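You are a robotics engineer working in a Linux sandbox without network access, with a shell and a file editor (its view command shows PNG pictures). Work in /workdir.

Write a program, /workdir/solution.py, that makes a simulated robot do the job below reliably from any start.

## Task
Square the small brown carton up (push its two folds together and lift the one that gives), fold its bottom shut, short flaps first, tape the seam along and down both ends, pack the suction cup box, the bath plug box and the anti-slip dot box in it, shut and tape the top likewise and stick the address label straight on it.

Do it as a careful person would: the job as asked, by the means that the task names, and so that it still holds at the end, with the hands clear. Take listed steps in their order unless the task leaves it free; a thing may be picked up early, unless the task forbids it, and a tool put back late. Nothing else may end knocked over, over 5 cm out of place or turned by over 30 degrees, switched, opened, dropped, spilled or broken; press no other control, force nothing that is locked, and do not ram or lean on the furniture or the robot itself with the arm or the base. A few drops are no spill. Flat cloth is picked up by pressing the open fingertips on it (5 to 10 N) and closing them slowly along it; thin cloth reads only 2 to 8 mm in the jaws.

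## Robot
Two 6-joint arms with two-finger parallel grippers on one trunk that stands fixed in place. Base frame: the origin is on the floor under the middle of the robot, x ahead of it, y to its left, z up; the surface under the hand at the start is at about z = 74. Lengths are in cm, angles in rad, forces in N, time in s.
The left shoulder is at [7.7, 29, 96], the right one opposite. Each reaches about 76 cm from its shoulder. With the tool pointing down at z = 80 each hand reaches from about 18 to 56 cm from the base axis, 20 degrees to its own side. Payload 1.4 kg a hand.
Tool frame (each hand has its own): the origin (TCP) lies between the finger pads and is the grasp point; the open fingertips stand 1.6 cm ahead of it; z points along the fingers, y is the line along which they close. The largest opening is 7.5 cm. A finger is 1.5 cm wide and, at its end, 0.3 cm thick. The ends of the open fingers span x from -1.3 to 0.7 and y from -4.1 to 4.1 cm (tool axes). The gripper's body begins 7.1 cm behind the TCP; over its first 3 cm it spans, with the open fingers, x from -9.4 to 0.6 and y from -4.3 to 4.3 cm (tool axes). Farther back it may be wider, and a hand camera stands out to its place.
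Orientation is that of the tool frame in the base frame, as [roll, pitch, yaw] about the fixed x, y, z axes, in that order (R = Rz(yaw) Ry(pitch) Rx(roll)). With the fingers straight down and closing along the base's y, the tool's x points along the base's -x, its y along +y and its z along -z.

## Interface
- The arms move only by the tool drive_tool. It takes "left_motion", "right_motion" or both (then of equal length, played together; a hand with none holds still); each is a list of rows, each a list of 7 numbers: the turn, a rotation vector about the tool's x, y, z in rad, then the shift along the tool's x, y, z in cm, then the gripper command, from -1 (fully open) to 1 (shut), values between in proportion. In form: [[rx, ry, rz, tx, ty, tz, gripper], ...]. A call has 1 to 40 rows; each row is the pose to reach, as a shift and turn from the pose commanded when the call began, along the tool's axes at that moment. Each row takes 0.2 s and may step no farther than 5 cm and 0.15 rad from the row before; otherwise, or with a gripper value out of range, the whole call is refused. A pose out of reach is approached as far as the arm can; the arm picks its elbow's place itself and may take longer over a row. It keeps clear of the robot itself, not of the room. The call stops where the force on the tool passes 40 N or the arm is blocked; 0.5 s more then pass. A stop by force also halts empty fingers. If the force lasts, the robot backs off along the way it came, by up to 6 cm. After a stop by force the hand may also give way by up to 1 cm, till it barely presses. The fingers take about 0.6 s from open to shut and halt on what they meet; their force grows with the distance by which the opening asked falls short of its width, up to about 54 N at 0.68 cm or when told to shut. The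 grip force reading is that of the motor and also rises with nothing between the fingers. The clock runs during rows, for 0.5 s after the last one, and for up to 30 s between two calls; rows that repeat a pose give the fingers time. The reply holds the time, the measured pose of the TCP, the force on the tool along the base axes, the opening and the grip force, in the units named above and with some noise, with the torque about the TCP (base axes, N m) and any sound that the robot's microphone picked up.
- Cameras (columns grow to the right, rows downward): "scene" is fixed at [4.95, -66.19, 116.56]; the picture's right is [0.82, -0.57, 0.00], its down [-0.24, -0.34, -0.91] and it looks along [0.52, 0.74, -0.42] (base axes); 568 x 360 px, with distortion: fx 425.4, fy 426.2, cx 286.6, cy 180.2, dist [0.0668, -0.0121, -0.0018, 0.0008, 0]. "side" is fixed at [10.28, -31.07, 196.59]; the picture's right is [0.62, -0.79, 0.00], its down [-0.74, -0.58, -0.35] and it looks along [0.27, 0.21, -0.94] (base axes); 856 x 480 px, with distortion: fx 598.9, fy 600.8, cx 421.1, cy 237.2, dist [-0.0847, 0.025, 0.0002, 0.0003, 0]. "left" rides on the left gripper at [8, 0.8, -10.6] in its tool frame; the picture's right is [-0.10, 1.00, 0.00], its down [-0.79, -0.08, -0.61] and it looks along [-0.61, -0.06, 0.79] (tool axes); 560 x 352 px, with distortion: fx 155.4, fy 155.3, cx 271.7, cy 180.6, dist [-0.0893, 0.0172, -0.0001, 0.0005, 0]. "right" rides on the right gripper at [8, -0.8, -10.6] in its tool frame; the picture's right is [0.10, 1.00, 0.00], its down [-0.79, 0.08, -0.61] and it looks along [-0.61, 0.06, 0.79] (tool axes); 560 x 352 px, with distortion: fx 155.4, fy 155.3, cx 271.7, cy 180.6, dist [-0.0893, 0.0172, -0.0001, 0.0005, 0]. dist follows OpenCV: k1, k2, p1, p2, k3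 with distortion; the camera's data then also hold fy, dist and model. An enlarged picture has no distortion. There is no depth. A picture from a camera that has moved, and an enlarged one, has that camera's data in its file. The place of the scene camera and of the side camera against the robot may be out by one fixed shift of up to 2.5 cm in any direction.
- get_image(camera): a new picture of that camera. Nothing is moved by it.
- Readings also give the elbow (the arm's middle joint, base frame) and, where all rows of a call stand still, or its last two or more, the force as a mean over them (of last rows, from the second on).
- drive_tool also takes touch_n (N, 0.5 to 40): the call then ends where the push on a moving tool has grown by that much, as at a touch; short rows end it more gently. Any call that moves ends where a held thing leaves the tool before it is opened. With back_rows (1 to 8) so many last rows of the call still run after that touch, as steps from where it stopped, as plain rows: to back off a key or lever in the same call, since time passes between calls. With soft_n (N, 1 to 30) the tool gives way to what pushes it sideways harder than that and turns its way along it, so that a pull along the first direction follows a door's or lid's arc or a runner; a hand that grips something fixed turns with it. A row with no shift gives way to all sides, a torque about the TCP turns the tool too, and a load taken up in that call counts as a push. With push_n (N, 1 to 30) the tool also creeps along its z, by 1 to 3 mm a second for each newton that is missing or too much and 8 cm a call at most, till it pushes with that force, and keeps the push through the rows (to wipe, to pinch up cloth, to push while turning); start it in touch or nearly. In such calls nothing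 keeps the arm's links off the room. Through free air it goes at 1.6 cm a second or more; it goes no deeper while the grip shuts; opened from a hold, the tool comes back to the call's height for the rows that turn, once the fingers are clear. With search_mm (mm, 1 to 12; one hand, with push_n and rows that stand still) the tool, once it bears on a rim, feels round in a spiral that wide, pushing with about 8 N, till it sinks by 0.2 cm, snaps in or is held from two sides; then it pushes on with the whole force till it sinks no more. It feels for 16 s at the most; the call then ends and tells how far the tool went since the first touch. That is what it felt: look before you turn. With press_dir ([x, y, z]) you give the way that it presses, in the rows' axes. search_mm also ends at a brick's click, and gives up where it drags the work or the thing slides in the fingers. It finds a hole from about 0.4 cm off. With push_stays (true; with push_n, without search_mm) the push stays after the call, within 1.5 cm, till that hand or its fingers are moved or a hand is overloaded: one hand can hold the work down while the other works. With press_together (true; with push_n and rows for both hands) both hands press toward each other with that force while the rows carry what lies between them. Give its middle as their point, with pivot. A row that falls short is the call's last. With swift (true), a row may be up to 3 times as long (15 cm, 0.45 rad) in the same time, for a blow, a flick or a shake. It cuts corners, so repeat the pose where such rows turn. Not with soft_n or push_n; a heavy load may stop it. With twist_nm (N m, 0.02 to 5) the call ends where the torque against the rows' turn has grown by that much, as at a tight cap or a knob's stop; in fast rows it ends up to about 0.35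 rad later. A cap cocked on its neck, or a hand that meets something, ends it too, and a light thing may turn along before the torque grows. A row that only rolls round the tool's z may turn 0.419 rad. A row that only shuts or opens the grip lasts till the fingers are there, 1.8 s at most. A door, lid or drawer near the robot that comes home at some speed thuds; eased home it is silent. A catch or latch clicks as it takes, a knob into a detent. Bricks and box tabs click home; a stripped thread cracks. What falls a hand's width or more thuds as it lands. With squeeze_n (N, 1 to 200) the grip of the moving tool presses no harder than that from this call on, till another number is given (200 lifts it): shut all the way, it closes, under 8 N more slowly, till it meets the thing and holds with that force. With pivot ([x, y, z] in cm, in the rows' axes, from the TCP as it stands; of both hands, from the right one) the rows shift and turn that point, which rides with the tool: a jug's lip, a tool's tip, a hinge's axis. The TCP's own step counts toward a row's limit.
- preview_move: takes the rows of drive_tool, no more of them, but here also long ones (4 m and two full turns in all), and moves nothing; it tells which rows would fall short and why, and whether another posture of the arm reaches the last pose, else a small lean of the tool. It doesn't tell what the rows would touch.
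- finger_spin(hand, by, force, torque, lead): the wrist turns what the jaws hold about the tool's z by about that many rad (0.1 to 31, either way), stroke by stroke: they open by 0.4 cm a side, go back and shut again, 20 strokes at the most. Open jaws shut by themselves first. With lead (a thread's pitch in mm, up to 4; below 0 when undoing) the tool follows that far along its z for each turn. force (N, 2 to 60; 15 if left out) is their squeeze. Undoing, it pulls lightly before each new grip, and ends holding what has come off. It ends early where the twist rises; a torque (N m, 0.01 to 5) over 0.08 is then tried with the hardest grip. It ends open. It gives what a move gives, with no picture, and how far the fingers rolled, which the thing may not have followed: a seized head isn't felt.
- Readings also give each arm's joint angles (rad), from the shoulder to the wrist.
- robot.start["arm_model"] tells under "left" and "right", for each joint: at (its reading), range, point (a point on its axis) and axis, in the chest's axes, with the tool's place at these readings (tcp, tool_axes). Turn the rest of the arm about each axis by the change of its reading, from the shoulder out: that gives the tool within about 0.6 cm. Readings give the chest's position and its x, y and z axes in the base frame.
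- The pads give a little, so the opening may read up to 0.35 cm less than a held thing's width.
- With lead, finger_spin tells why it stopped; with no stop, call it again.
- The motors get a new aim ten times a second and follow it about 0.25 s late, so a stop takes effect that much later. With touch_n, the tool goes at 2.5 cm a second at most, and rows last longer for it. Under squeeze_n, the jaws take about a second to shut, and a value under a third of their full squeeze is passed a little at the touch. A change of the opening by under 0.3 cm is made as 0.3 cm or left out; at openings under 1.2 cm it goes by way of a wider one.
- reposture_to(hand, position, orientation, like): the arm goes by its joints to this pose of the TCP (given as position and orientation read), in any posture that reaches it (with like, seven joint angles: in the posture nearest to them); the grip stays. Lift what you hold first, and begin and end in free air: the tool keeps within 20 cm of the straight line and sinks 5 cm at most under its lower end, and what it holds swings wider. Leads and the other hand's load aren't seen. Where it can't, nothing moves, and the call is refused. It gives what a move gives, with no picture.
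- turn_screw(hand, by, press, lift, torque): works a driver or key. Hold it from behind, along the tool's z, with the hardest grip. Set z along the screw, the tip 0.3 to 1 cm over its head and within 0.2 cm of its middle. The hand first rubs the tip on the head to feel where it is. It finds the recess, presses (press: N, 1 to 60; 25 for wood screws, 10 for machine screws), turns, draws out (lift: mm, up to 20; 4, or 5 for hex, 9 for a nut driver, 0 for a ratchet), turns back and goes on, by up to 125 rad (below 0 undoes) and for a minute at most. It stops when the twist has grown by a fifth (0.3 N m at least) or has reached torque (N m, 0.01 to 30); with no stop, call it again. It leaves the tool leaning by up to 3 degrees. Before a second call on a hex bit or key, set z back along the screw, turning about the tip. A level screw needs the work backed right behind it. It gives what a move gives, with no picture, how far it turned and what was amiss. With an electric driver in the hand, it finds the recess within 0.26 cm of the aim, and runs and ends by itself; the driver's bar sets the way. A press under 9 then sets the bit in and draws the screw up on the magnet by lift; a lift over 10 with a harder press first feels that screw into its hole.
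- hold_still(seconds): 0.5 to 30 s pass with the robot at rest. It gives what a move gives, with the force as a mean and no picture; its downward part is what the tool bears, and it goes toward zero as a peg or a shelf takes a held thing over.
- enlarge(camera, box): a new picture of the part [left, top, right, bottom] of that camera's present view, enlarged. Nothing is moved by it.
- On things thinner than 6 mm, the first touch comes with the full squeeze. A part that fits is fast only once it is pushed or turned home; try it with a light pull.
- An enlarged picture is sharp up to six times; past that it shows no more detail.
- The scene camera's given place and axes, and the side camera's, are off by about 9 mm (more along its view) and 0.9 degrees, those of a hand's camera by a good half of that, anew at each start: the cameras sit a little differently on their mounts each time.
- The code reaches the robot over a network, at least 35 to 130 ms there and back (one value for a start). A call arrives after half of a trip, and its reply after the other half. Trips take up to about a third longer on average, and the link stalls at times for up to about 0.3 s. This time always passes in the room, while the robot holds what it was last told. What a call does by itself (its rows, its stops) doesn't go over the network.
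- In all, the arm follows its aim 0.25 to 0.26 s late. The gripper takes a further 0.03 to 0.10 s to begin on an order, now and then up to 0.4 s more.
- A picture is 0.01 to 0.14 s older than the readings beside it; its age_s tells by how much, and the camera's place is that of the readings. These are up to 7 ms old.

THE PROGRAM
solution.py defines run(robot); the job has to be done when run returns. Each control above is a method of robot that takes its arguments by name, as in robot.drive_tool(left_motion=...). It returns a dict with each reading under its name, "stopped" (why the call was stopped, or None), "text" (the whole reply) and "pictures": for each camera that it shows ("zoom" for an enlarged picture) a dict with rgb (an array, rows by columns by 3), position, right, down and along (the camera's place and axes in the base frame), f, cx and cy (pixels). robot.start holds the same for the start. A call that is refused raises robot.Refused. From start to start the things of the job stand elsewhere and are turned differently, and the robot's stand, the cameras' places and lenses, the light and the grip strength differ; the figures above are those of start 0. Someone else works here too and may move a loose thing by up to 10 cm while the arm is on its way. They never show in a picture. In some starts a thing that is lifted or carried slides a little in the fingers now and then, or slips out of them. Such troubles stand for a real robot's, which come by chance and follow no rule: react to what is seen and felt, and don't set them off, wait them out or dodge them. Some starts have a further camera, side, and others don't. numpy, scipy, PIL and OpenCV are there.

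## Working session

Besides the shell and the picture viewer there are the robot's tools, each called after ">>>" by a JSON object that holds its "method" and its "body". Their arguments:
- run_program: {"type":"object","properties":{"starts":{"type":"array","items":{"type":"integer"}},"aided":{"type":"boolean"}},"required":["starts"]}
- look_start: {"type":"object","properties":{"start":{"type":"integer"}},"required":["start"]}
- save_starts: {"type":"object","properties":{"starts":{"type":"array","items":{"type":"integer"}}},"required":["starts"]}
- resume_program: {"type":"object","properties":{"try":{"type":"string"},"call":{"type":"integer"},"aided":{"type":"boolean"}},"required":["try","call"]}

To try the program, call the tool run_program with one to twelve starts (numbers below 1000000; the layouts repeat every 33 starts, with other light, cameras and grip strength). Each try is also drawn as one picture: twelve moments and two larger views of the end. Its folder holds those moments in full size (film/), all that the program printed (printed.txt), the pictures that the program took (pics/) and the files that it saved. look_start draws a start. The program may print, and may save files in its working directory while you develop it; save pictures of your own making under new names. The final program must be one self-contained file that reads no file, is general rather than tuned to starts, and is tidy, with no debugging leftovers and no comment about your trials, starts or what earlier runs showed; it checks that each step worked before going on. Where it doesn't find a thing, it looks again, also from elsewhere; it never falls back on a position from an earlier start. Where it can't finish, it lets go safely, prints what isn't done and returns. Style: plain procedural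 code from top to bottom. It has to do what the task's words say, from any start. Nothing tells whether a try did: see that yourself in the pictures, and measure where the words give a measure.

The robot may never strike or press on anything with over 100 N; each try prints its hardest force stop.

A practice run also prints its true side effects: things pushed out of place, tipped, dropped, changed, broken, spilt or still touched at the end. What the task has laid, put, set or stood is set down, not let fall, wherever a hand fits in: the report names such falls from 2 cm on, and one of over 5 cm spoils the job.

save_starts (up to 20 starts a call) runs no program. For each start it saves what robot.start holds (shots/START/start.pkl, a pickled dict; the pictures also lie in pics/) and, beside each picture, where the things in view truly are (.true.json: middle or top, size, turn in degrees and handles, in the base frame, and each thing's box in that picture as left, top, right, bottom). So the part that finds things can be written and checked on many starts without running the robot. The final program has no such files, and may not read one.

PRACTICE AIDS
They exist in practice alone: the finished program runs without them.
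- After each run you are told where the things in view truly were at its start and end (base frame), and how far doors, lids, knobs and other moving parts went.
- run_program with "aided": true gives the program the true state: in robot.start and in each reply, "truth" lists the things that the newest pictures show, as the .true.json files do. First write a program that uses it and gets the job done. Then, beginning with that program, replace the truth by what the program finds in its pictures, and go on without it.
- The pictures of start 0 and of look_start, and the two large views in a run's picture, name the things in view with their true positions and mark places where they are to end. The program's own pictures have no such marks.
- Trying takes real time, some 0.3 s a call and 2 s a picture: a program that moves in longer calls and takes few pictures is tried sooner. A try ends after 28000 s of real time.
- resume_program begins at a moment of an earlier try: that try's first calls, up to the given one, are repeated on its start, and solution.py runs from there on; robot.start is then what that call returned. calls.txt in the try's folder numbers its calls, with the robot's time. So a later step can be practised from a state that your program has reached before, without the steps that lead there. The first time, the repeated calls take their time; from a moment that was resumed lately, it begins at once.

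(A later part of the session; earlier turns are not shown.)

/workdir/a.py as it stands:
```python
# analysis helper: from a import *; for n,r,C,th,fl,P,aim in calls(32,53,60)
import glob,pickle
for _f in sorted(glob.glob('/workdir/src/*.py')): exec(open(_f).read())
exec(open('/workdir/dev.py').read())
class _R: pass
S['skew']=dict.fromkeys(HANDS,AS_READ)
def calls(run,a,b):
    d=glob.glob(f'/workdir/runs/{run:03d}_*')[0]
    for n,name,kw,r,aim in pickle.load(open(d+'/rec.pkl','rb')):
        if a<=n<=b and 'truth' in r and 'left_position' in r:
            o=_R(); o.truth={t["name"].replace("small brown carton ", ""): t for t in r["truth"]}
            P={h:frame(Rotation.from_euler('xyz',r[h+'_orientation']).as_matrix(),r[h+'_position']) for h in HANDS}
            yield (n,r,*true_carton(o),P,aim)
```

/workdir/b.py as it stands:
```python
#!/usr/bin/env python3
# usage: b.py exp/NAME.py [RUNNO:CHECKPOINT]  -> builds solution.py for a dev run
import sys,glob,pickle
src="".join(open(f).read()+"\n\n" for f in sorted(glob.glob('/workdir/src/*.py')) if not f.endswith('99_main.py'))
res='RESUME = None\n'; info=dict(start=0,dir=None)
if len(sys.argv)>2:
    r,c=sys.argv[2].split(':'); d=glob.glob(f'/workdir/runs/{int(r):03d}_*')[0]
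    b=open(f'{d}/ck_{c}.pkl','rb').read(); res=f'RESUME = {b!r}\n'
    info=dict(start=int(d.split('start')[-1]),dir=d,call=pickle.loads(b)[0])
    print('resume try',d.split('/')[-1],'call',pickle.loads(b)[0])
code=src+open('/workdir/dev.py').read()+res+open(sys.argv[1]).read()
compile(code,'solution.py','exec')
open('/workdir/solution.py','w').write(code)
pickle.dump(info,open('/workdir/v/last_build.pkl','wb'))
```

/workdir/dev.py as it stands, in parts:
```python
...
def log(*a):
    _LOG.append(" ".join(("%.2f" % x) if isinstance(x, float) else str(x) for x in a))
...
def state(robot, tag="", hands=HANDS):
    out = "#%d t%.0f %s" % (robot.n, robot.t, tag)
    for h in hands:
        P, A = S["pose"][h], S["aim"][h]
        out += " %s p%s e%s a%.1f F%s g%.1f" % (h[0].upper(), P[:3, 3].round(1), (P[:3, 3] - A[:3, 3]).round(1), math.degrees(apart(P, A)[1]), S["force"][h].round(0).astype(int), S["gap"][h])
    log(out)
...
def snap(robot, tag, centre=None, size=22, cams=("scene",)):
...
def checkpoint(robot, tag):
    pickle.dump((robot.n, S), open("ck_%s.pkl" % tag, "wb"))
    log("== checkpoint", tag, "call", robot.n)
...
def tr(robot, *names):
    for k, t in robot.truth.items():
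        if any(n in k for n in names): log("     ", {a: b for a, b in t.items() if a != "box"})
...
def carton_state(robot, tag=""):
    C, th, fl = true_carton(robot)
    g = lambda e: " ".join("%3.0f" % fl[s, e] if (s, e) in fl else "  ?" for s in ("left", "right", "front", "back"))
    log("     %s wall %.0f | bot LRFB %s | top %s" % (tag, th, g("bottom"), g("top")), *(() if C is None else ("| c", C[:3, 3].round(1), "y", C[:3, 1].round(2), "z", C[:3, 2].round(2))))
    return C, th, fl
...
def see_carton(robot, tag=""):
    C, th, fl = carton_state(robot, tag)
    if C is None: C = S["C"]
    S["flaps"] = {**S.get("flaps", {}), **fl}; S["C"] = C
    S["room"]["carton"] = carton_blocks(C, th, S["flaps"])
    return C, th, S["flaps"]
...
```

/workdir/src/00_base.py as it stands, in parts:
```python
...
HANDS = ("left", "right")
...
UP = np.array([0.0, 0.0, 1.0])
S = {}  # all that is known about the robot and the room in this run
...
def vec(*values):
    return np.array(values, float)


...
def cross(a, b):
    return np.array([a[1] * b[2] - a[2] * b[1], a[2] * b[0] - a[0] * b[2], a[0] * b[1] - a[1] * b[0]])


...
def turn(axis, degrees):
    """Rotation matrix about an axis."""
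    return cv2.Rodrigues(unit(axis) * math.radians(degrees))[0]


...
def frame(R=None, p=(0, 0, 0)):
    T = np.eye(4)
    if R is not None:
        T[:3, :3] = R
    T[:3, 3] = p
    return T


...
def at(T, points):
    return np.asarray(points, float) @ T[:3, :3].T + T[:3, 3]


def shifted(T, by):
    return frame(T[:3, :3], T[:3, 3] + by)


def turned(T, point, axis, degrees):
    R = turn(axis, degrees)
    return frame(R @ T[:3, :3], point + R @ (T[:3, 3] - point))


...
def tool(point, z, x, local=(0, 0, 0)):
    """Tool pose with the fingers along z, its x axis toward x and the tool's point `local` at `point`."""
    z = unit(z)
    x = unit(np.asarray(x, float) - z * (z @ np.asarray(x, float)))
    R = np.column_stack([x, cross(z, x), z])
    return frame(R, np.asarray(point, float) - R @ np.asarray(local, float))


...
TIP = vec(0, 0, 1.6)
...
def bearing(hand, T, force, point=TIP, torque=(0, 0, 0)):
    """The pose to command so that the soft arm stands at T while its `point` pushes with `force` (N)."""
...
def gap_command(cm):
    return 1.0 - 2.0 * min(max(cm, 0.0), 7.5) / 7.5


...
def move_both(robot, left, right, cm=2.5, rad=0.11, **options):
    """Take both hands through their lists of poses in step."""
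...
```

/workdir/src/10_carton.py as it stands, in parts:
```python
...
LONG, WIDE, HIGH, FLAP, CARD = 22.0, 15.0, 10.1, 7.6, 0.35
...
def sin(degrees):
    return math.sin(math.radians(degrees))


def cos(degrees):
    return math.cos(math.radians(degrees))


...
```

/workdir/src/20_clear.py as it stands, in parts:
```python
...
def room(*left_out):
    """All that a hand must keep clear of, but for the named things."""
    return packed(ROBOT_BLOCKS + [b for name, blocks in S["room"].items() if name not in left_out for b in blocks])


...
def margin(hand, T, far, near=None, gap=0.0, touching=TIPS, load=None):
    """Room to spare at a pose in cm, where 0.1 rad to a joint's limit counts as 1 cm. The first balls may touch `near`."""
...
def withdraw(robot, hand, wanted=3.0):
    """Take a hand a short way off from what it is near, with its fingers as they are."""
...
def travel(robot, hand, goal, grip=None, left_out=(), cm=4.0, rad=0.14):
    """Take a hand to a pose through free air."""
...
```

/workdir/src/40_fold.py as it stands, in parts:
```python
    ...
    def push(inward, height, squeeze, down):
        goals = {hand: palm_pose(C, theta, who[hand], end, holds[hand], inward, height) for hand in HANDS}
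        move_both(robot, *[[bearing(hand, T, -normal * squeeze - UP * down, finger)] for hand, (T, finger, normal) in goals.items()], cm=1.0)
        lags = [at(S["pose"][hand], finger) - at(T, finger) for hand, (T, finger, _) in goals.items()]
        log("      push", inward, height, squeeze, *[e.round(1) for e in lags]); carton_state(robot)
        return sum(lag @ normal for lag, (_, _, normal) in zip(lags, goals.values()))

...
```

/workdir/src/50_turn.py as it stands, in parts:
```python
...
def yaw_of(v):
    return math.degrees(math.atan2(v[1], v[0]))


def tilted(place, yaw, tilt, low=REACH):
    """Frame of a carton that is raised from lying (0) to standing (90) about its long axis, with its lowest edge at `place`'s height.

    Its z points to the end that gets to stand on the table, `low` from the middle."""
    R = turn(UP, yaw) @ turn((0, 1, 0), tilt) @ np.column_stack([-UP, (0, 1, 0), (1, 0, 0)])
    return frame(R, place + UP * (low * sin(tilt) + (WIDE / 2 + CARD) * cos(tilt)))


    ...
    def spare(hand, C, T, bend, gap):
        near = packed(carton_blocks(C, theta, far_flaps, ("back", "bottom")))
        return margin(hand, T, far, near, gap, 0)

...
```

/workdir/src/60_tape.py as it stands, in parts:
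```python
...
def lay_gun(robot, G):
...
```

```bash
cd /workdir && for f in h1 h2 h5 h7 s1 s5 f2 f3; do echo "### $f"; cat exp/$f.py; done
```

```text
### h1
def experiment(robot):
    skew0()
    C, th, fl = see_carton(robot)
    S["dev_centre"] = vec(40, -14, 90)
    fold_long_flaps(robot, C, th, "bottom", fl)
    C, th, fl = see_carton(robot); checkpoint(robot, "long")
    G = frame(turn(UP, 12), (56.2, -48, 76.9)) @ frame(None, (3.6, 0.75, 0))
    G2 = shifted(turned(G, at(G, (-18, -3, 0)), UP, 36), vec(-3, -2, 0))
    take_gun(robot, G, gun_grip(-1, 25, -8.5)); lay_gun(robot, G2); tr(robot, "gun")
    take_gun(robot, G2, gun_grip(1, 10)); tr(robot, "gun")
    checkpoint(robot, "gun")
    B = S["B"] = seam_frame(C, "bottom")
    S["hold"] = hold_flaps(robot, B); state(robot, "held", ["left"])
    C, th, fl = see_carton(robot)
    S["B"] = B = seam_frame(C, "bottom")
    travel(robot, "right", gun_aim(rolling(B, -16, -5, 0)))
    state(robot, "ready"); snap(robot, "ready", size=30, cams=("scene", "side", "left", "right"))
    checkpoint(robot, "ready")
### h2
def experiment(robot):
    B = S["B"]; E = -11.35; r = ROLLER_RADIUS
    S["dev_centre"] = at(B, (-10, 0, -1))
    roll(robot, "near", (E - r - 1, -5.5, 0, (0, 0)))
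    snap(robot, "near", size=11)
    roll(robot, "press", (E - r, -5.5, 0, (7, 0)))
    snap(robot, "press", size=11)
    roll(robot, "up", (E - r, -2.5, 0, (7, 1)))
    snap(robot, "up", size=11)
    roll(robot, "edge", (E - r, 0, 0, (7, 1)), (E - r * .7, r * .7, 0, (6, -3)), (E, r, 0, (3, -7)))
    snap(robot, "edge", size=11)
    roll(robot, "top", (E + 6, r, 0, (2, -7)))
    snap(robot, "top", size=11, cams=("scene", "side"))
    checkpoint(robot, "top")
### h5
def experiment(robot):
    B = S["B"]; E = 11.35; r = ROLLER_RADIUS
    S["dev_centre"] = at(B, (10, 0, 0))
    move(robot, "left", straddle(B, S["hold"], 1), straddle(B, S["hold"], 7))
    C, th, fl = see_carton(robot)
    travel(robot, "left", tool((30, 38, 92), -UP, (-1, 0, 0)), SHUT)
    checkpoint(robot, "free")
    out = []
    far = packed(ROBOT_BLOCKS)
    for x, y in ((39, -16), (36, -8), (42, -20), (42, -8)):
        for yaw in (0, 15, 31, 45):
            line_ = "%d %d %d" % (x, y, yaw)
            for z in (91.9, 84.4):
                A = frame(turn(UP, yaw + 90), (x, y, z))
                for t in (-30, -45, -55):
                    T = rolling(A, 12.5, -5, t) @ S["held"]
                    steps = [inv(S["sent"]["right"]) @ P for P in (rolling(A, 5, 3, t / 2) @ S["held"], T)]
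                    text = robot.preview_move(right_motion=[[float(v) for v in (*rotvec(D[:3, :3]), *D[:3, 3], 1)] for D in steps])["text"]
                    m = re.search(r"row 2: ([^;]*); short by ([\d.]+)", text)
                    mine = distances(balls("right", T, 2.2), far).min() if slack("right", T) > -1 else -9
                    line_ += " | %4.1f %s" % (mine, (m[1][-4:] + m[2]) if m else "ok     "); out.append(text)
            log(line_)
    log(out[2][-400:])
### h7
def experiment(robot):
    B = S["B"]; E = 11.35; r = ROLLER_RADIUS
    S["dev_centre"] = at(B, (10, 0, 0))
    w, hold = plan_beside(B, [rolling(B, *k) for k in ((-3, r, 0), (2, r, -20), (8, r, -48), (E + r, 0, -48), (E + r, -6, -48), (E + r + 2, -6, -25))]); log("! beside", w, hold)
    travel(robot, "left", beside(B, hold, 4), SHUT)
    move(robot, "left", beside(B, hold, 0), bearing("left", beside(B, hold, 0), -UP * 12), cm=1); state(robot, "beside")
    roll(robot, "mid", (2, r, -20, (0, -7)), (8, r, -48, (0, -7)))
    checkpoint(robot, "mid")
    roll(robot, "edge", (E + r + 0.5, r, -48, (0.5, -7)))
    snap(robot, "edge", size=25, cams=("scene", "side"))
    move(robot, "left", bearing("left", beside(B, hold, 0), -UP * 15 + B[:3, 0] * 3))
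    roll(robot, "corner", (E + r, -1.5, -48, (-2, 0)), (E + r, -2, -48, (-6, -1)), cm=0.7)
    roll(robot, "wall", (E + r, -5.5, -48, (-6, -1)), cm=0.7)
    snap(robot, "down", size=16); checkpoint(robot, "down"); carton_state(robot)
    roll(robot, "off", (E + r + 0.5, -5.5, -48, (0, 0)), cm=1)
    for t in (-38, -28, -18):
        roll(robot, "tilt", (E + r + 0.8 + (t + 48) / 22, -5.5, t, (0, 0)))
    for k in range(4):
        roll(robot, "out", (E + r + 4 + 2 * k, -5.5, -18, (0, 0)))
    move(robot, "left", beside(B, hold, 4))
    roll(robot, "away", (E + 9, 8, 0, (0, 0)), cm=3)
    see_carton(robot)
    travel(robot, "right", gun_aim(rolling(B, -18, 10, 0)))
    look_from(robot, "left", at(B, (E, 0, -3)), B[:3, :3] @ vec(1, 0.3, 0.5))
    set_grip(robot, "left", OPEN)
    hzoom(robot, "tail", "left", at(B, (E, 0, -3)), 10)
    checkpoint(robot, "taped")
### s1
def experiment(robot):
    F = true_flat(robot); S["F"] = F
    S["dev_centre"] = at(F, (0, -8, 6))
    def tp(p, lean, local=TIP):
        return F @ tool(p, (0, sin(lean), -cos(lean)), (-1, 0, 0), local)
    X, u = -1, F[:3, 1]
    both(robot, [tp((X, 13, 8), -35), tp((X, 12.5, -0.8), -35)], [tp((X, -28, 8), 0), tp((X, -27.5, -0.6), 0)], grips={"left": SHUT, "right": SHUT})
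    for f, z in [(3, 0), (10, 1), (16, 2), (21, 2), (25, 2), (29, 2)]:
        L = bearing("left", tp((X, 11.3, 0), -35), -u * f - UP * (3 + f * z / 37)); R = bearing("right", tp((X, -26.3, z), 0), u * f + UP * (f * z / 37 + (2 if z else -2)))
        both(robot, [L], [R], cm=1); state(robot, "push%d" % f)
        if carton_state(robot)[1] > 8: break
    checkpoint(robot, "popped")
    def pair(a, slide, f, lean):
        corner = vec(X, -11 - 15 * cos(a) - slide, 15 * sin(a)); foot = vec(X, 11 - slide, 0)
        d = F[:3, :3] @ unit(corner - foot)
        return bearing("left", tp(foot + vec(0, 0.4, 0), lean), d * f * vec(1, 1, 0) - UP * 3), bearing("right", tp(corner + vec(0, -0.7, -1.2), 0), -d * f * vec(1, 1, 0) - UP * (d[2] * f))
    def stage(keys):
        P = [pair(*k) for k in keys]
        both(robot, [p[0] for p in P], [p[1] for p in P], cm=0.8); state(robot, "a%d" % keys[-1][0]); return carton_state(robot)
    stage([(15, 0.5, 18, -35), (30, 2, 13, -35)])
    stage([(45, 4.4, 9, -35), (60, 7.5, 7, -38)])
    stage([(75, 11, 5, -42), (90, 14, 4, -45), (100, 14, 4, -48)])
    snap(robot, "a100", size=25)
    checkpoint(robot, "a100")
    stage([(85, 14, 1, -48), (70, 14, 0, -48), (55, 14, -1, -48), (45, 14, -3, -48)])
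    move(robot, "right", shifted(S["aim"]["right"], -u * 2 + UP * 7), grip=gap_command(4))
    C, th, _ = carton_state(robot)
    snap(robot, "rest", size=25)
    checkpoint(robot, "rest")
### s5
def experiment(robot):
    F, th = lying(robot)
    S["dev_centre"] = at(F, (0, 0, 8))
    u = F[:3, 1]
    WING = vec(-3.8, 0, -2.1)
    def corner(a):
        return vec(0, -11 - 15 * cos(a) - 0.35, 0.6 + 15 * sin(a))
    def hook(a, push=0, down=0, off=(0, 0, 0)):
        lean = np.interp(a, (50, 80, 100, 150), (20, 0, -12, -12))
        T = F @ tool(corner(a) + off, (0.3, sin(lean), -cos(lean)), (0, -1, 0), WING)
        return bearing("right", T, u * push - UP * down, WING)
    def stop(f, lean=-50):
        return bearing("left", F @ tool((-2, 11.4, 0), (0, sin(lean), -cos(lean)), (-1, 0, 0), TIP), -u * f - UP * 3)
    def rep(tag):
        state(robot, tag, ["right"]); C, a, _ = carton_state(robot)
        G, _ = lying(robot); log("      corner in tool", at(inv(S["pose"]["right"]) @ G, corner(a)))
    jmove(robot, "right", hook(th, off=(0, -3, 5)))
    both(robot, [stop(1)] * 2, [hook(th, off=(0, -3, 0)), hook(th)], cm=1); rep("on")
    def go(angles):
        move(robot, "right", *[hook(a, np.interp(a, (50, 95, 110), (1, 2.5, 1)), np.interp(a, (50, 85, 100, 120, 150), (0, 1, 7, 6, 4))) for a in angles], cm=0.9); rep("a%d" % angles[-1])
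    go(np.arange(60, 86, 5)); go(np.arange(90, 103, 4))
    snap(robot, "a102", size=25)
    move(robot, "left", F @ tool((-2, 20, 5), (0, -.77, -.64), (-1, 0, 0), TIP), F @ tool((-6, 34, 16), (0, -.6, -.7), (-1, 0, 0), TIP)); rep("alone")
    go(np.arange(106, 123, 4)); go(np.arange(126, 147, 4))
    snap(robot, "a146", size=25)
    checkpoint(robot, "a146")
    move(robot, "right", *[hook(a, 0, 0, (0, -np.interp(a, (80, 140), (1.5, 0)), np.interp(a, (80, 140), (1, 0)))) for a in np.arange(140, 74, -5)], cm=0.9); rep("back")
    move(robot, "right", shifted(S["aim"]["right"], UP * 5 - u * 2)); carton_state(robot)
    robot.hold_still(seconds=6); carton_state(robot)
    snap(robot, "rest", size=25)
    checkpoint(robot, "square")
### f2
def experiment(robot):
    room0()
    C, th, _ = see_carton(robot)
    S["dev_centre"] = vec(41, -12, 90)
    log("!", raise_carton(robot, C, th, REACH, [(vec(x, y, 74), yaw, -abs(yaw - 25) / 20) for x in (38, 41) for y in (-10, -15) for yaw in (15, 25, 35, 45)]))
    see_carton(robot); checkpoint(robot, "up")
    P = fold_pair(robot, "bottom", ("left", "right"), (0, 45, 90, 135), ((0, 15, 30, 45), (60, 75, 90), (105, 120, 135), (145,)), 5)
    both(robot, *[[P(h, a) for a in (130, 110, 90, 70)] for h in HANDS], cm=1.5)
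    both(robot, *[[shifted(S["aim"][h], UP * 3)] for h in HANDS])
    see_carton(robot); snap(robot, "rest", size=28); checkpoint(robot, "short")
    P = fold_pair(robot, "bottom", ("front", "back"), (0, 45, 90), ((0, 15, 30, 45), (60, 75, 90), (100,)), 7)
    checkpoint(robot, "shut")
    both(robot, *[[P(h, a) for a in (75, 60, 45, 30)] + [P(h, 30, 0, 2)] for h in HANDS], cm=1.5)
    see_carton(robot); snap(robot, "rest", size=28); checkpoint(robot, "long")
### f3
def experiment(robot):
    C, th, fl = see_carton(robot)
    S["dev_centre"] = vec(40, -14, 90)
    fold_short_flaps(robot, C, th, "bottom", fl)
    C, th, fl = see_carton(robot); snap(robot, "rest", size=28); checkpoint(robot, "short")
    fold_long_flaps(robot, C, th, "bottom", fl)
    see_carton(robot); snap(robot, "rest", size=28); checkpoint(robot, "long")
```

```bash
cd /workdir && cat src/30_sight.py vis.py dump.py
```

```text
# ---------------------------------------------------------------- seeing
# A thing is a set of coloured blocks that depends on a few numbers; these are fitted to the edges in the pictures.

COLOURS = {  # hue, its spread, least and most saturation, in the plane of log(red / green) and log(blue / green)
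    "card": (304.5, 14, 0.2, 0.56), "tape": (301, 11, 0.54, 2.0), "yellow": (283, 9, 0.5, 2.0),
    "green": (220, 25, 0.3, 2.0), "blue": (158, 13, 0.35, 2.0), "steel blue": (136, 12, 0.35, 2.0)}
CORNERS = np.array([(x, y, z) for x in (-1, 1) for y in (-1, 1) for z in (-1, 1)], float)
EDGES = [(i, j) for i in range(8) for j in range(i) if np.abs(CORNERS[i] - CORNERS[j]).sum() == 2]


def likeness(colours, kind):
    """From 0 to 1, how well white-balanced colours match a kind."""
    logs = np.log(colours + 0.05)
    red, blue, light = logs[..., 0] - logs[..., 1], logs[..., 2] - logs[..., 1], colours.mean(axis=-1)
    saturation = np.hypot(red, blue)
    if kind in COLOURS:
        hue, spread, least, most = COLOURS[kind]
        off = np.abs(wrap(np.degrees(np.arctan2(blue, red)) - hue))
        return np.clip(np.minimum(2 - 1.5 * off / spread, 0.5 + np.minimum(saturation - least, most - saturation) / 0.1), 0, 1)
    grey = np.clip(2.5 - saturation / 0.08, 0, 1)
    return np.clip(2.5 - light / 0.18, 0, 1) if kind == "dark" else grey * np.clip(light / 0.2 - 2.2, 0, 1)


def make_view(camera, picture):
    """A picture with its white balanced, its camera's data and the arms as they stood."""
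    rgb = cv2.GaussianBlur(np.asarray(picture["rgb"], np.float32), (0, 0), 0.7)
    some = rgb[::4, ::4].reshape(-1, 3)
    greys = some[(np.ptp(np.log(some + 8), axis=1) < 0.3) & (some.max(axis=1) < 250)]
    white = np.median(greys[greys.sum(axis=1) >= np.percentile(greys.sum(axis=1), 65)], axis=0) if len(greys) else vec(140, 140, 140)
    axes = Rotation.from_matrix(np.column_stack([picture[axis] for axis in ("right", "down", "along")])).as_matrix()
    view = dict(camera=camera, rgb=(rgb / white).astype(np.float32), T=frame(axes, picture["position"]), error=np.zeros(6),
                focus=vec(picture["f"], picture.get("fy", picture["f"])), middle=vec(picture["cx"], picture["cy"]),
                lens=np.asarray(picture.get("dist", np.zeros(5)), float), poses=dict(S["pose"]))
    view["pivot"] = S["pose"][camera][:3, 3] if camera in HANDS else view["T"][:3, 3]
    view["hidden"] = arms_in(view)
    return view


def camera_pose(view):
    R = cv2.Rodrigues(view["error"][:3])[0]
    return frame(R @ view["T"][:3, :3], view["pivot"] + R @ (view["T"][:3, 3] - view["pivot"]) + view["error"][3:])


def project(view, points, T=None):
    """Pixels of points; those behind the camera or far outside its view get a place well off the picture."""
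    d = at(inv(camera_pose(view) if T is None else T), points)
    depth = np.maximum(d[..., 2], 1e-3)
    x, y = d[..., 0] / depth, d[..., 1] / depth
    k1, k2, p1, p2, k3 = view["lens"]
    r = np.minimum(x * x + y * y, 9.0)
    scale = 1 + r * (k1 + r * (k2 + r * k3)) if view["camera"] in HANDS else 1 + np.minimum(r, 1) * (k1 + np.minimum(r, 1) * k2)
    bent = np.stack([x * scale + 2 * p1 * x * y + p2 * (r + 2 * x * x), y * scale + p1 * (r + 2 * y * y) + 2 * p2 * x * y], axis=-1)
    return np.clip(bent * view["focus"] + view["middle"], -5e3, 5e3)


def arms_in(view):
    """Mask of the picture where the robot and what it holds may be."""
    mask = np.zeros(view["rgb"].shape[:2], np.uint8)
    eye, ring = view["T"][:3, 3], np.array([(cos(a), sin(a)) for a in range(0, 360, 30)])
    for hand in HANDS:
        own, B = hand == view["camera"], standing(hand)
        shoulder, elbow = arm_chain(hand, reached(hand, S["pose"][hand]))[1][:2]
        B = np.vstack([B] + [np.r_[shoulder + (elbow - shoulder) * t, 4.5] for t in (0, 0.25, 0.5)])
        groups = [np.arange(0, FINGERS, 2), np.arange(1, FINGERS, 2)] + [[i] for i in range(FINGERS, len(B))]
        for group in groups:
            outline = []
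            for ball in B[group]:
                to = ball[:3] - eye
                radius = ball[3] + (0.4 if own else 1.2)
                if to @ view["T"][:3, 2] > 2 * radius and not (own and np.linalg.norm(to) < 10.5 and len(group) == 1):
                    side = unit(cross(to, view["T"][:3, 1]))
                    outline.append(project(view, ball[:3] + radius * ring @ np.array([side, unit(cross(to, side))]), view["T"]))
            if outline:
                cv2.fillConvexPoly(mask, cv2.convexHull(np.vstack(outline).astype(np.int32)), 1)
    return mask


def colours_at(view, pixels):
    """Colours at pixels, and whether each of these lies in the picture and is not hidden by the robot."""
    flat = pixels.reshape(-1, 2).astype(np.float32)
    flat = np.vstack([flat, np.zeros((-len(flat) % 256, 2), np.float32)]).reshape(-1, 256, 2)
    count = pixels[..., 0].size
    colours = cv2.remap(view["rgb"], flat, None, cv2.INTER_LINEAR, borderMode=cv2.BORDER_REPLICATE).reshape(-1, 3)[:count]
    hidden = cv2.remap(view["hidden"], flat, None, cv2.INTER_NEAREST, borderValue=1).ravel()[:count]
    return colours.reshape(*pixels.shape[:-1], 3), hidden.reshape(pixels.shape[:-1]) == 0


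def first_hit(eye, points, blocks):
    """For the rays from the eye through points: the first block met (-1 for none), its distance and its face's normal."""
    R, p, half = blocks
    rays = (points - eye) / np.linalg.norm(points - eye, axis=1)[:, None]
    origin, way = np.einsum("bi,bij->bj", eye - p, R)[:, None], rays @ R + 1e-12
    middle, width = -origin / way, half[:, None] / np.abs(way)
    enter, leave = (middle - width).max(axis=2), (middle + width).min(axis=2)
    enter = np.where((enter < leave) & (enter > 0), enter, np.inf)
    which, each = enter.argmin(axis=0), np.arange(len(points))
    distance, face = enter[which, each], (middle - width)[which, each].argmax(axis=1)
    return np.where(np.isfinite(distance), which, -1), distance, R[which, :, face]


def parts_of(name, numbers=None):
    thing = S["things"][name]
    return thing["shape"](thing["numbers"] if numbers is None else numbers)


def edge_points(parts):
    """Points on the blocks' edges: the block of each, and its place and its edge's direction in that block's frame."""
    owners, places, ways = [], [], []
    for index, (_, half, _) in enumerate(parts):
        for i, j in EDGES:
            a, b = CORNERS[i] * half, CORNERS[j] * half
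            length = np.abs(a - b).sum()
            count = int(min(length / 1.3, 4 * math.sqrt(length) - 2) + 0.3)
            places += [a + (b - a) * (k + 0.5) / count for k in range(count)]
            owners += [index] * count
            ways += [(b - a) / length] * count
    return np.array(owners), np.array(places), np.array(ways)


def placed(parts, owners, places):
    R, p, _ = packed(parts)
    return np.einsum("nij,nj->ni", R[owners], places) + p[owners]


def find_edges(view, parts, samples, others, reach):
    """Look across a thing's visible edges for their place in a picture, up to `reach` pixels away.

    Gives the samples used, their normals in the picture, where along these the edges lie, and a weight for each."""
    owners, places, ways = samples
    eye, P = camera_pose(view)[:3, 3], placed(parts, owners, places)
    across = np.cross(np.einsum("nij,nj->ni", packed(parts)[0][owners], ways), P - eye)
    distance = np.linalg.norm(P - eye, axis=1)
    across *= (distance / view["focus"][0] / (np.linalg.norm(across, axis=1) + 1e-9))[:, None]
    blocks, use = packed(parts + others), np.flatnonzero(colours_at(view, project(view, P))[1])
    (a, far_a, face_a), (b, far_b, face_b) = (first_hit(eye, P[use] + across[use] * side, blocks) for side in (0.4, -0.4))
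    flip = far_b < far_a
    inner, outer = np.where(flip, b, a), np.where(flip, a, b)
    seen = (inner >= 0) & (inner < len(parts)) & (np.abs(np.minimum(far_a, far_b) - distance[use]) < 0.45)
    across[use[~flip]] *= -1
    use, inner, outer, near, far = use[seen], inner[seen], outer[seen], np.minimum(far_a, far_b)[seen], np.maximum(far_a, far_b)[seen]
    kinds = np.array([kind for _, _, kind in parts + others] + [""])
    beyond, far_beyond, face_beyond = first_hit(eye, P[use] + across[use] * 2.5, blocks)
    _, _, face_within = first_hit(eye, P[use] - across[use] * 2.5, blocks)
    outline = (kinds[outer] != kinds[inner]) & (kinds[beyond] != kinds[inner])
    crease = (kinds[beyond] == kinds[inner]) & (np.abs((face_beyond * face_within).sum(axis=1)) < 0.8) & (np.abs((face_a * face_b).sum(axis=1)) < 0.8)[seen]
    step = (kinds[outer] == kinds[inner]) & (kinds[beyond] == kinds[inner]) & (far - near > 2)
    use, inner, outline = (v[outline | crease | step] for v in (use, inner, outline))
    if not len(use):
        return use, np.zeros((0, 2)), np.zeros(0), np.zeros(0), outline
    pixels = project(view, P[use])
    tangents = project(view, P[use] + 0.02 * np.einsum("nij,nj->ni", packed(parts)[0][owners[use]], ways[use])) - pixels
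    tangents /= np.linalg.norm(tangents, axis=1)[:, None] + 1e-12
    normals = tangents[:, ::-1] * vec(1, -1)
    normals *= np.sign((normals * (project(view, P[use] + across[use]) - pixels)).sum(axis=1))[:, None]
    offsets = np.arange(-reach - 3, reach + 4)
    colours, shown = colours_at(view, pixels[:, None, None] + normals[:, None, None] * offsets[:, None, None] + tangents[:, None, None] * vec(-1.5, 0, 1.5)[:, None])
    colours, shown = colours.mean(axis=2), shown.all(axis=2)
    like = np.zeros(shown.shape)
    for kind in set(kinds[inner]):
        like[kinds[inner] == kind] = likeness(colours[kinds[inner] == kind], kind)
    contrast = np.linalg.norm(np.sqrt(colours[:, 2:]) - np.sqrt(colours[:, :-2]), axis=2)
    before, here, after = contrast[:, 1:-3], contrast[:, 2:-2], contrast[:, 3:-1]
    inside, outside = np.maximum(like[:, :-6], like[:, 1:-5]), like[:, 6:]
    worth = here / (here + 0.05) * (here >= before) * (here > after) * (here > 0.015) * shown[:, :-6] * shown[:, 6:]
    worth *= np.where(outline[:, None], inside * (1 - 0.85 * outside), 0.4 * inside * outside)
    best = (worth / (1 + (offsets[3:-3] / reach) ** 2)).argmax(axis=1)
    each = np.arange(len(use))
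    before, here, after = before[each, best], here[each, best], after[each, best]
    found = offsets[3:-3][best] + 0.5 * (before - after) / np.minimum(before - 2 * here + after, -1e-6)
    return use, normals, (normals * pixels).sum(axis=1) + found, worth[each, best], outline


def camera_spread(view):
    return np.r_[np.radians([3.0] * 3), [0.45] * 3] if view["camera"] in HANDS else np.r_[np.radians([0.7] * 3), [1.5] * 3]


def fit(views, names, reaches=(14, 9, 6, 4, 3), still=()):
    """Adjust the named things (but for the `still` ones) and the cameras' errors to the edges in the views.

    Gives, for each thing, the share of its visible outline that was found, and how many points that outline has."""
    things, free = S["things"], [name for name in names if name not in still]
    owners = [things[name] for name in free] + views
    keys = ["numbers"] * len(free) + ["error"] * len(views)
    starts = np.cumsum([0] + [len(owner[key]) for owner, key in zip(owners, keys)])
    expected = np.concatenate([things[name]["numbers"] for name in free] + [view.get("expected", np.zeros(6)) for view in views])
    spread = np.concatenate([things[name]["spread"] for name in free] + [view.get("spread", camera_spread(view)) for view in views])
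    samples = {name: edge_points(parts_of(name)) for name in names}
    for reach in reaches:
        parts, rows, misses, weights = {name: parts_of(name) for name in things}, [], [], []
        tally = {name: np.zeros(2) for name in names}
        for name in names:
            P, slopes = placed(parts[name], *samples[name][:2]), []
            for i in range(len(things[name]["numbers"]) if name in free else 0):
                nudged = things[name]["numbers"] + 0.01 * np.eye(len(things[name]["numbers"]))[i]
                slopes.append((placed(parts_of(name, nudged), *samples[name][:2]) - P) / 0.01)
            others = [part for key, more in parts.items() if key != name for part in more]
            for k, view in enumerate(views):
                use, normals, found, worth, outline = find_edges(view, parts[name], samples[name], others, reach)
                here = (normals * project(view, P[use])).sum(axis=1)
                pull = np.column_stack([((normals * project(view, P[use] + 0.01 * axis)).sum(axis=1) - here) / 0.01 for axis in np.eye(3)])
                row = np.zeros((len(use), starts[-1]))
                for i, slope in enumerate(slopes):
                    row[:, starts[free.index(name)] + i] = (pull * slope[use]).sum(axis=1)
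                first = starts[len(free) + k]
                row[:, first:first + 6] = -np.hstack([np.cross(P[use] - view["pivot"] - view["error"][3:], pull), pull])
                rows, misses, weights = rows + [row], misses + [found - here], weights + [worth]
                tally[name] += ((np.abs(found - here) < 2) & (worth > 0.15))[outline].sum(), outline.sum()
        J, miss, weight = np.vstack(rows), np.concatenate(misses), np.concatenate(weights)
        now, step = np.concatenate([owner[key] for owner, key in zip(owners, keys)]), np.zeros(starts[-1])
        for scale in (0.6, 0.4, 0.25, 0.2, 0.2):
            w = weight / (1 + ((miss - J @ step) / (scale * reach)) ** 2) ** 2 / (reach / 2.5) ** 2
            normal = (J.T * w) @ J + np.diag(spread ** -2.0)
            step = np.linalg.solve(normal, (J.T * w) @ miss + (expected - now) / spread ** 2)
        doubt = np.sqrt(np.diag(np.linalg.inv(normal)))
        for i, (owner, key) in enumerate(zip(owners, keys)):
            owner[key] = (now + step)[starts[i]:starts[i + 1]]
            owner["doubt"] = doubt[starts[i]:starts[i + 1]]
    return {name: (hit / max(total, 1), total) for name, (hit, total) in tally.items()}
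from a import *
import json
from dump import truth
def draw(view,names=None,reach=4,z=2):
    im=np.clip(view['rgb'][:,:,::-1]*150,0,255).astype(np.uint8); im[view['hidden']>0]=im[view['hidden']>0]//2+np.array([60,0,60],np.uint8)
    im=cv2.resize(im,None,fx=z,fy=z,interpolation=cv2.INTER_CUBIC); parts={n:parts_of(n) for n in S['things']}
    for n in names or parts:
        sm=edge_points(parts[n]); use,nor,found,w,out=find_edges(view,parts[n],sm,[p for k,m in parts.items() if k!=n for p in m],reach)
        px=project(view,placed(parts[n],*sm[:2])[use]); d=found-(nor*px).sum(1)
        for p,e,ww,o in zip(px,d,w,out):
            cv2.circle(im,tuple(((p+.5)*z-.5).round().astype(int).tolist()),1+(z>2),((0,255,0) if o else (255,255,0)) if abs(e)<2 and ww>.1 else (0,0,255),-1)
    return im
def sheet(ims,cols=3,w=660,name='v/m.jpg'):
    ims=[cv2.resize(i,(w,w*5//8),interpolation=cv2.INTER_AREA) for i in ims]
    while len(ims)%cols: ims.append(np.zeros_like(ims[0]))
    cv2.imwrite(name,np.vstack([np.hstack(ims[i:i+cols]) for i in range(0,len(ims),cols)]),[1,88])
def true_things(T):
    S['things']={}
    for n,(k,size) in GOODS.items(): add_thing(n,box_shape(k,size),T[n]['centre'][:2]+[T[n]['yaw']],[2,2,10])
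    ins=T['small brown carton inside']; yaw=ins['yaw']+90
    P=np.array([T['small brown carton left wall']['centre'][:2],T['small brown carton back wall']['centre'][:2]])
    C=lying_frame([0,0,yaw],2); Q=at(C,[wall('left',2)[0],wall('back',2)[0]])[:,:2]
    add_thing('carton',lying_shape,list((P-Q).mean(0))+[yaw,2],[2,2,10,1])
def set_pose(pose,gap=7.5):
    S.update(pose=dict(pose),gap=dict.fromkeys(HANDS,gap),load={})
import json,pickle,glob,numpy as np,cv2,os
def truth(n):
    T={}
    for f in glob.glob(f'shots/{n}/pics/*.true.json'):
        for t in json.load(open(f))['things']: T[t['name']]=t
    return T
if __name__=='__main__':
  for n in range(32):
    s=pickle.load(open(f'shots/{n}/start.pkl','rb'))
    T=truth(n)
    print('---',n,list(s['pictures']),s['left_position'],s['right_position'],s['pictures']['scene']['position'],s['pictures']['scene']['rgb'].shape,s['pictures']['left']['rgb'].shape,round(s['pictures']['left']['f']))
    for k,t in T.items():
        if 'flap' in k or 'wall' in k: continue
        print('   ',k,t.get('centre',t.get('top')),t['size'],t['yaw'])
```

View /workdir/start0/pics/000_side.png

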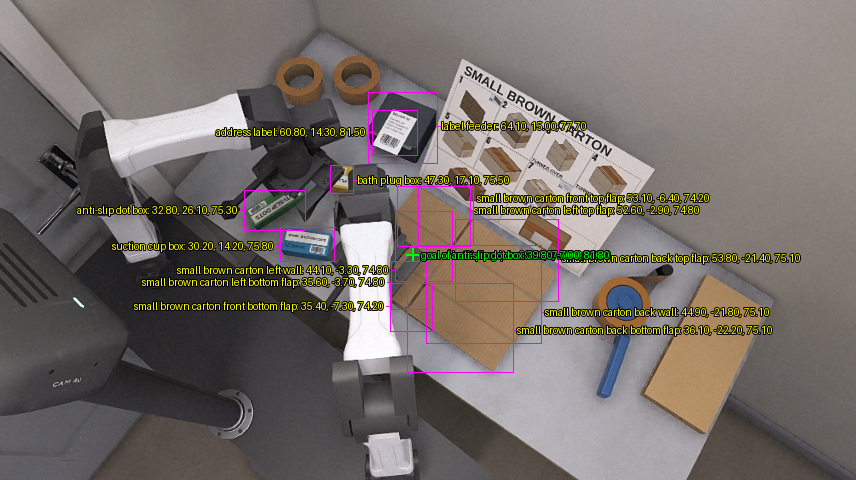

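```bash
cd /workdir && cat exp/t2.py | head -30; python3 - <<'E'
import re
s=open('src/50_turn.py').read()
s=s.replace("(low * sin(tilt) + (WIDE / 2 + CARD) * cos(tilt))","(low * sin(tilt) + (WIDE / 2 + CARD) * abs(cos(tilt)))")
s+='''

SIDE_GAP = 5.0


def side_grip(C, hand, hold, t, off=0.0):
    """Both fingertips of a hand on its end wall, at the share t of the way from standing to lying; and the way to push."""
    slope, first, last, sign = hold
    inward = vec(0, -1 if hand == "left" else 1, 0)
    ahead, lean = vec(-cos(slope), 0, sin(slope)), first + (last - first) * t
    z = ahead * cos(lean) + inward * sin(lean)
    return C @ tool(-inward * (LONG / 2 + CARD + 0.4 + off), z, cross(sign * cross(ahead, inward), z), TIP), C[:3, :3] @ inward


def lowering(C, place, yaw, t):
    """Where the carton is at the share t of its way from standing on its flaps at C to lying at a place."""
    start, first = vec(C[0, 3], C[1, 3], place[2]), yaw_of(C[:3, 1]) - 90
    share, hover = np.interp(t, (0.1, 0.7), (0, 1)), np.interp(t, (0, 0.1, 0.9, 1), (0, 2, 2, -0.2))
    return tilted(start + (place - start) * share + UP * hover, first + (yaw - first) * share, np.interp(t, (0.15, 0.9), (90, 180)))


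def plan_lowering(C, goals):
    """The holds and the goal with the most room to spare."""
    far, best = room("carton"), (-9.0, None)
    for place, yaw, liking in goals:
        ways = [(t, lowering(C, place, yaw, t), off) for t, off in ((0, 3), (1, 3), (0, 0), (1, 0), (0.15, 0), (0.35, 0), (0.55, 0), (0.75, 0), (0.9, 0))]
        found = {}
        for hand in HANDS:
            found[hand] = (best[0] - liking, None)
            for hold in [(slope, first, last, sign) for slope in (0, 15, 30, 45) for first in (45, 60, 30, 75) for last in (45, 60, 30) for sign in (1, -1)]:
                worth = 2.0
                for t, B, off in ways:
                    worth = min(worth, margin(hand, side_grip(B, hand, hold, t, off)[0], far, None, SIDE_GAP))
                    if worth - abs(hold[1] - hold[2]) / 100 <= found[hand][0]:
                        break
                else:
                    found[hand] = worth - abs(hold[1] - hold[2]) / 100, hold
        if all(hold for _, hold in found.values()):
            best = min(worth for worth, _ in found.values()) + liking, ({hand: hold for hand, (_, hold) in found.items()}, place, yaw)
    return best


def lower_carton(robot, C, goals):
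    """Take the standing carton between both hands by its end walls and lay it down, its open end toward the robot."""
    worth, (holds, place, yaw) = plan_lowering(C, goals)
    log("! lower", worth, holds, place, yaw)

    def carry(steps, **options):
        goals = [[(side_grip(lowering(C, place, yaw, t), hand, holds[hand], t, off), force) for t, off, force in steps] for hand in HANDS]
        move_both(robot, *[[bearing(hand, T, way * force) for (T, way), force in some] for hand, some in zip(HANDS, goals)], **options)
        state(robot, "carry %.2f" % steps[-1][0]); carton_state(robot); snap(robot, "carry", size=30)

    for hand in HANDS:
        travel(robot, hand, side_grip(lowering(C, place, yaw, 0), hand, holds[hand], 0, 3)[0], gap_command(SIDE_GAP))
    carry([(0, 0, 0), (0, 0, 7)], cm=1)
    carry([(t, 0, 7) for t in np.linspace(0.05, 0.3, 6)], cm=1.5, rad=0.08)
    carry([(t, 0, 7) for t in np.linspace(0.35, 0.6, 6)], cm=1.5, rad=0.08)
    carry([(t, 0, 7) for t in np.linspace(0.65, 1, 8)], cm=1.5, rad=0.08)
    carry([(1, 0, 0), (1, 3, 0)], cm=1)
'''
open('src/50_turn.py','w').write(s)
E
cat > exp/i1.py <<'E'
def experiment(robot):
    C, th, fl = see_carton(robot)
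    S["dev_centre"] = vec(42, -10, 86)
    G = frame(turn(UP, 12), (56.2, -48, 76.9)) @ frame(None, (3.6, 0.75, 0))
    G2 = S["G"] = shifted(turned(G, at(G, (-18, -3, 0)), UP, 36), vec(-3, -2, 0))
    lay_gun(robot, G2); tr(robot, "gun")
    C, th, fl = see_carton(robot)
    checkpoint(robot, "laid")
    lower_carton(robot, C, [(vec(x, y, 74), yaw, -abs(yaw - 10) / 50) for x in (45,) for y in (-5, -10) for yaw in (0, 15)])
    C, th, fl = see_carton(robot)
    for h in HANDS: withdraw(robot, h)
    checkpoint(robot, "lying")
E
./b.py exp/i1.py 46:taped && time ./dry.py
```

```text
def pinch(C,y0,psi,sg,bend,back=0,below=0):
    hinge=vec(-7.675,y0,-5.05); d=vec(sin(bend),0,cos(bend)); n=vec(cos(bend),0,-sin(bend))
    z=d*cos(psi)+vec(0,sin(psi),0); return C@tool(hinge-d*6-z*back+n*below,z,cross(sg*n,z))
def lying_frame(c,yaw,a):
    return frame(turn(UP,yaw)@turn((0,1,0),a)@np.column_stack([(0,0,-1),(0,1,0),(1,0,0)]),c)
def experiment(robot):
    room0()
    C, th, _ = carton_state(robot)
    S["dev_centre"] = vec(42, -12, 88)
    c0, yaw0 = C[:3, 3], math.degrees(math.atan2(C[1, 2], C[0, 2]))
    def box(t):
        a = np.interp(t, (0, .9, 1), (0, 88, 88))
        h = 12.65 * sin(a) + 7.85 * cos(a) + np.interp(t, (0, .2, .9, 1), (0, 1.2, 1.2, -0.3))
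        k = min(1, t * 1.4); u = np.interp(t, (0, .3, .9), (0, .1, 1))
        return lying_frame((c0[0] + (41 - c0[0]) * k, c0[1] + (-14 - c0[1]) * k, 74 + h), yaw0 + (50 - yaw0) * u, a)
    g = (0, -15, 1)
    jmove(robot, "right", shifted(pinch(C, *g, 20, 5, 1), UP * 5), pinch(C, *g, 20, 5, 1), grips={"right": gap_command(6)})
    move(robot, "right", pinch(C, *g, 20, 0, 1)); state(robot, "in", ["right"]); snap(robot, "in", size=30)
    drive(robot, {"right": line(S["aim"]["right"], pinch(C, *g, 20), least=5)}, {"right": SHUT}); state(robot, "shut", ["right"]); carton_state(robot); snap(robot, "shut", size=30)
    for ts in (np.linspace(.05, .4, 8), np.linspace(.45, .9, 10), np.linspace(.95, 1, 2)):
        move(robot, "right", *[bearing("right", pinch(box(t), *g, np.interp(t, (0, .25), (20, 0))), UP * 1) for t in ts], cm=2, rad=.1)
        state(robot, "t%.1f" % ts[-1], ["right"]); carton_state(robot); log("   want", box(ts[-1])[:3, 3], box(ts[-1])[:3, 2]); snap(robot, "t", size=30)
    set_grip(robot, "right", gap_command(3))
    move(robot, "right", pinch(box(1), *g, 0, 5))
    carton_state(robot); snap(robot, "up", size=30)
    checkpoint(robot, "up")
resume try 046_start0 call 122
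Traceback (most recent call last):
  File "solution.py", line 1253, in run
    experiment(robot)
    ~~~~~~~~~~^^^^^^^
  File "solution.py", line 1356, in experiment
    for h in HANDS: withdraw(robot, h)
                    ~~~~~~~~^^^^^^^^^^
  File "solution.py", line 508, in withdraw
    raise Failed("the %s hand finds no way out" % hand)
Failed: the right hand finds no way out

real time 1 s, calls 139, sim 30 s

real	0m2.862s
user	0m2.452s
sys	0m0.207s
```

```bash
cd /workdir && grep '!' /tmp/dry/log.txt
```

```text
! lower 0.50 {'left': (30, 45, 60, -1), 'right': (15, 30, 30, 1)} [ 45. -10.  74.] 0
```

>>> {"method": "resume_program", "body": {"try": "046_start0", "call": 122, "aided": true}}

```text
start 0: the program ran to its end; ended at 299 s after 18 calls; force stops 0; side effects: none; picture: runs/047_start0/film.png
truly, at the start (base frame, cm): suction cup box middle [30.2, 14.2, 75.8], turned -61.0 degrees; small brown carton inside top [39.8, -7.0, 81.8], turned -87.0 degrees; bath plug box middle [47.3, 17.1, 75.5], turned 116.0 degrees; anti-slip dot box middle [32.8, 26.1, 75.3], turned 164.0 degrees; address label middle [60.8, 14.3, 81.5], turned -78.0 degrees; small brown carton left bottom flap middle [35.6, -3.7, 74.8], turned to 0.0 degrees (shut 90.0, open 0.0); small brown carton front bottom flap middle [35.4, -7.3, 74.2], turned to 0.0 degrees (shut 90.0, open 0.0); small brown carton back bottom flap middle [36.1, -22.2, 75.1], turned to 0.0 degrees (shut 90.0, open 0.0); small brown carton left wall middle [44.1, -3.3, 74.8], turned to 2.0 degrees (shut 90.0, open 0.0); small brown carton right bottom flap middle [36.6, -25.7, 74.4], turned to -0.0 degrees (shut 90.0, open 0.0); small brown carton back wall middle [44.9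, -21.8, 75.1], turned to 178.0 degrees (shut 90.0, open 0.0); small brown carton right wall middle [45.1, -25.3, 74.4], turned to 2.0 degrees (shut 90.0, open 0.0); small brown carton left top flap middle [52.6, -2.9, 74.8], turned to 0.0 degrees (shut 90.0, open 0.0); small brown carton front top flap middle [53.1, -6.4, 74.2], turned to 0.0 degrees (shut 90.0, open 0.0); small brown carton back top flap middle [53.8, -21.4, 75.1], turned to 0.0 degrees (shut 90.0, open 0.0); label feeder middle [64.1, 15.0, 77.7], turned -78.0 degrees
truly, at the end (base frame, cm): small brown carton middle [29.7, -10.3, 86.6], turned -87.0 degrees; suction cup box middle [30.2, 14.2, 75.8], turned -61.0 degrees; small brown carton inside top [37.3, -9.9, 91.1], turned -87.0 degrees; bath plug box middle [47.3, 17.1, 75.5], turned 116.0 degrees; anti-slip dot box middle [32.8, 26.1, 75.3], turned 164.0 degrees; address label middle [60.8, 14.3, 81.5], turned -78.0 degrees; small brown carton left wall middle [36.7, 0.9, 86.6], turned to 87.5 degrees (shut 90.0, open 0.0); small brown carton right wall middle [38.0, -21.4, 86.6], turned to 87.5 degrees (shut 90.0, open 0.0); small brown carton left top flap middle [36.7, 0.9, 78.2], turned to -0.0 degrees (shut 90.0, open 0.0); small brown carton right top flap middle [38.0, -21.4, 78.2], turned to -0.0 degrees (shut 90.0, open 0.0); small brown carton right bottom flap middle [37.9, -17.6, 91.2], turned to 92.6 degrees (shut 90.0, open 0.0); small brown carton left bottom flap middle [36.8, -2.9, 91.3], turned to 90.3 degrees (shut 90.0, open 0.0); small brown carton back wall middle [45.0, -10.1, 86.6], turned to 92.5 degrees (shut 90.0, open 0.0); blue tape gun middle [47.8, -43.2, 76.9], turned 49.0 degrees; small brown carton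 back top flap middle [45.0, -10.1, 77.8], turned to 1.1 degrees (shut 90.0, open 0.0); small brown carton back bottom flap middle [41.2, -10.3, 91.7], turned to 90.3 degrees (shut 90.0, open 0.0)
truly, parts that move: small brown carton left bottom flap turns from 90 (shut) to 0 (open) degrees: 0 at the start, 0 to 90.9 on the way, 90.3 at the end; small brown carton front bottom flap turns from 90 (shut) to 0 (open) degrees: 0 at the start, 0 to 90.4 on the way, 90.3 at the end; small brown carton back bottom flap turns from 90 (shut) to 0 (open) degrees: 0 at the start, 0 to 90.4 on the way, 90.3 at the end; small brown carton left wall turns from 90 (shut) to 0 (open) degrees: 2 at the start, 2 to 87.5 on the way, 87.5 at the end; small brown carton right bottom flap turns from 90 (shut) to 0 (open) degrees: -0 at the start, -0 to 92.9 on the way, 92.6 at the end; small brown carton back wall turns from 90 (shut) to 0 (open) degrees: 178 at the start, 92.5 to 178 on the way, 92.5 at the end; small brown carton right wall turns from 90 (shut) to 0 (open) degrees: 2 at the start, 2 to 87.5 on the way, 87.5 at the end; small brown carton left top flap turns from 90 (shut) to 0 (open) degrees: 0 at the start, 0 to 0 on the way, -0 at the end
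```

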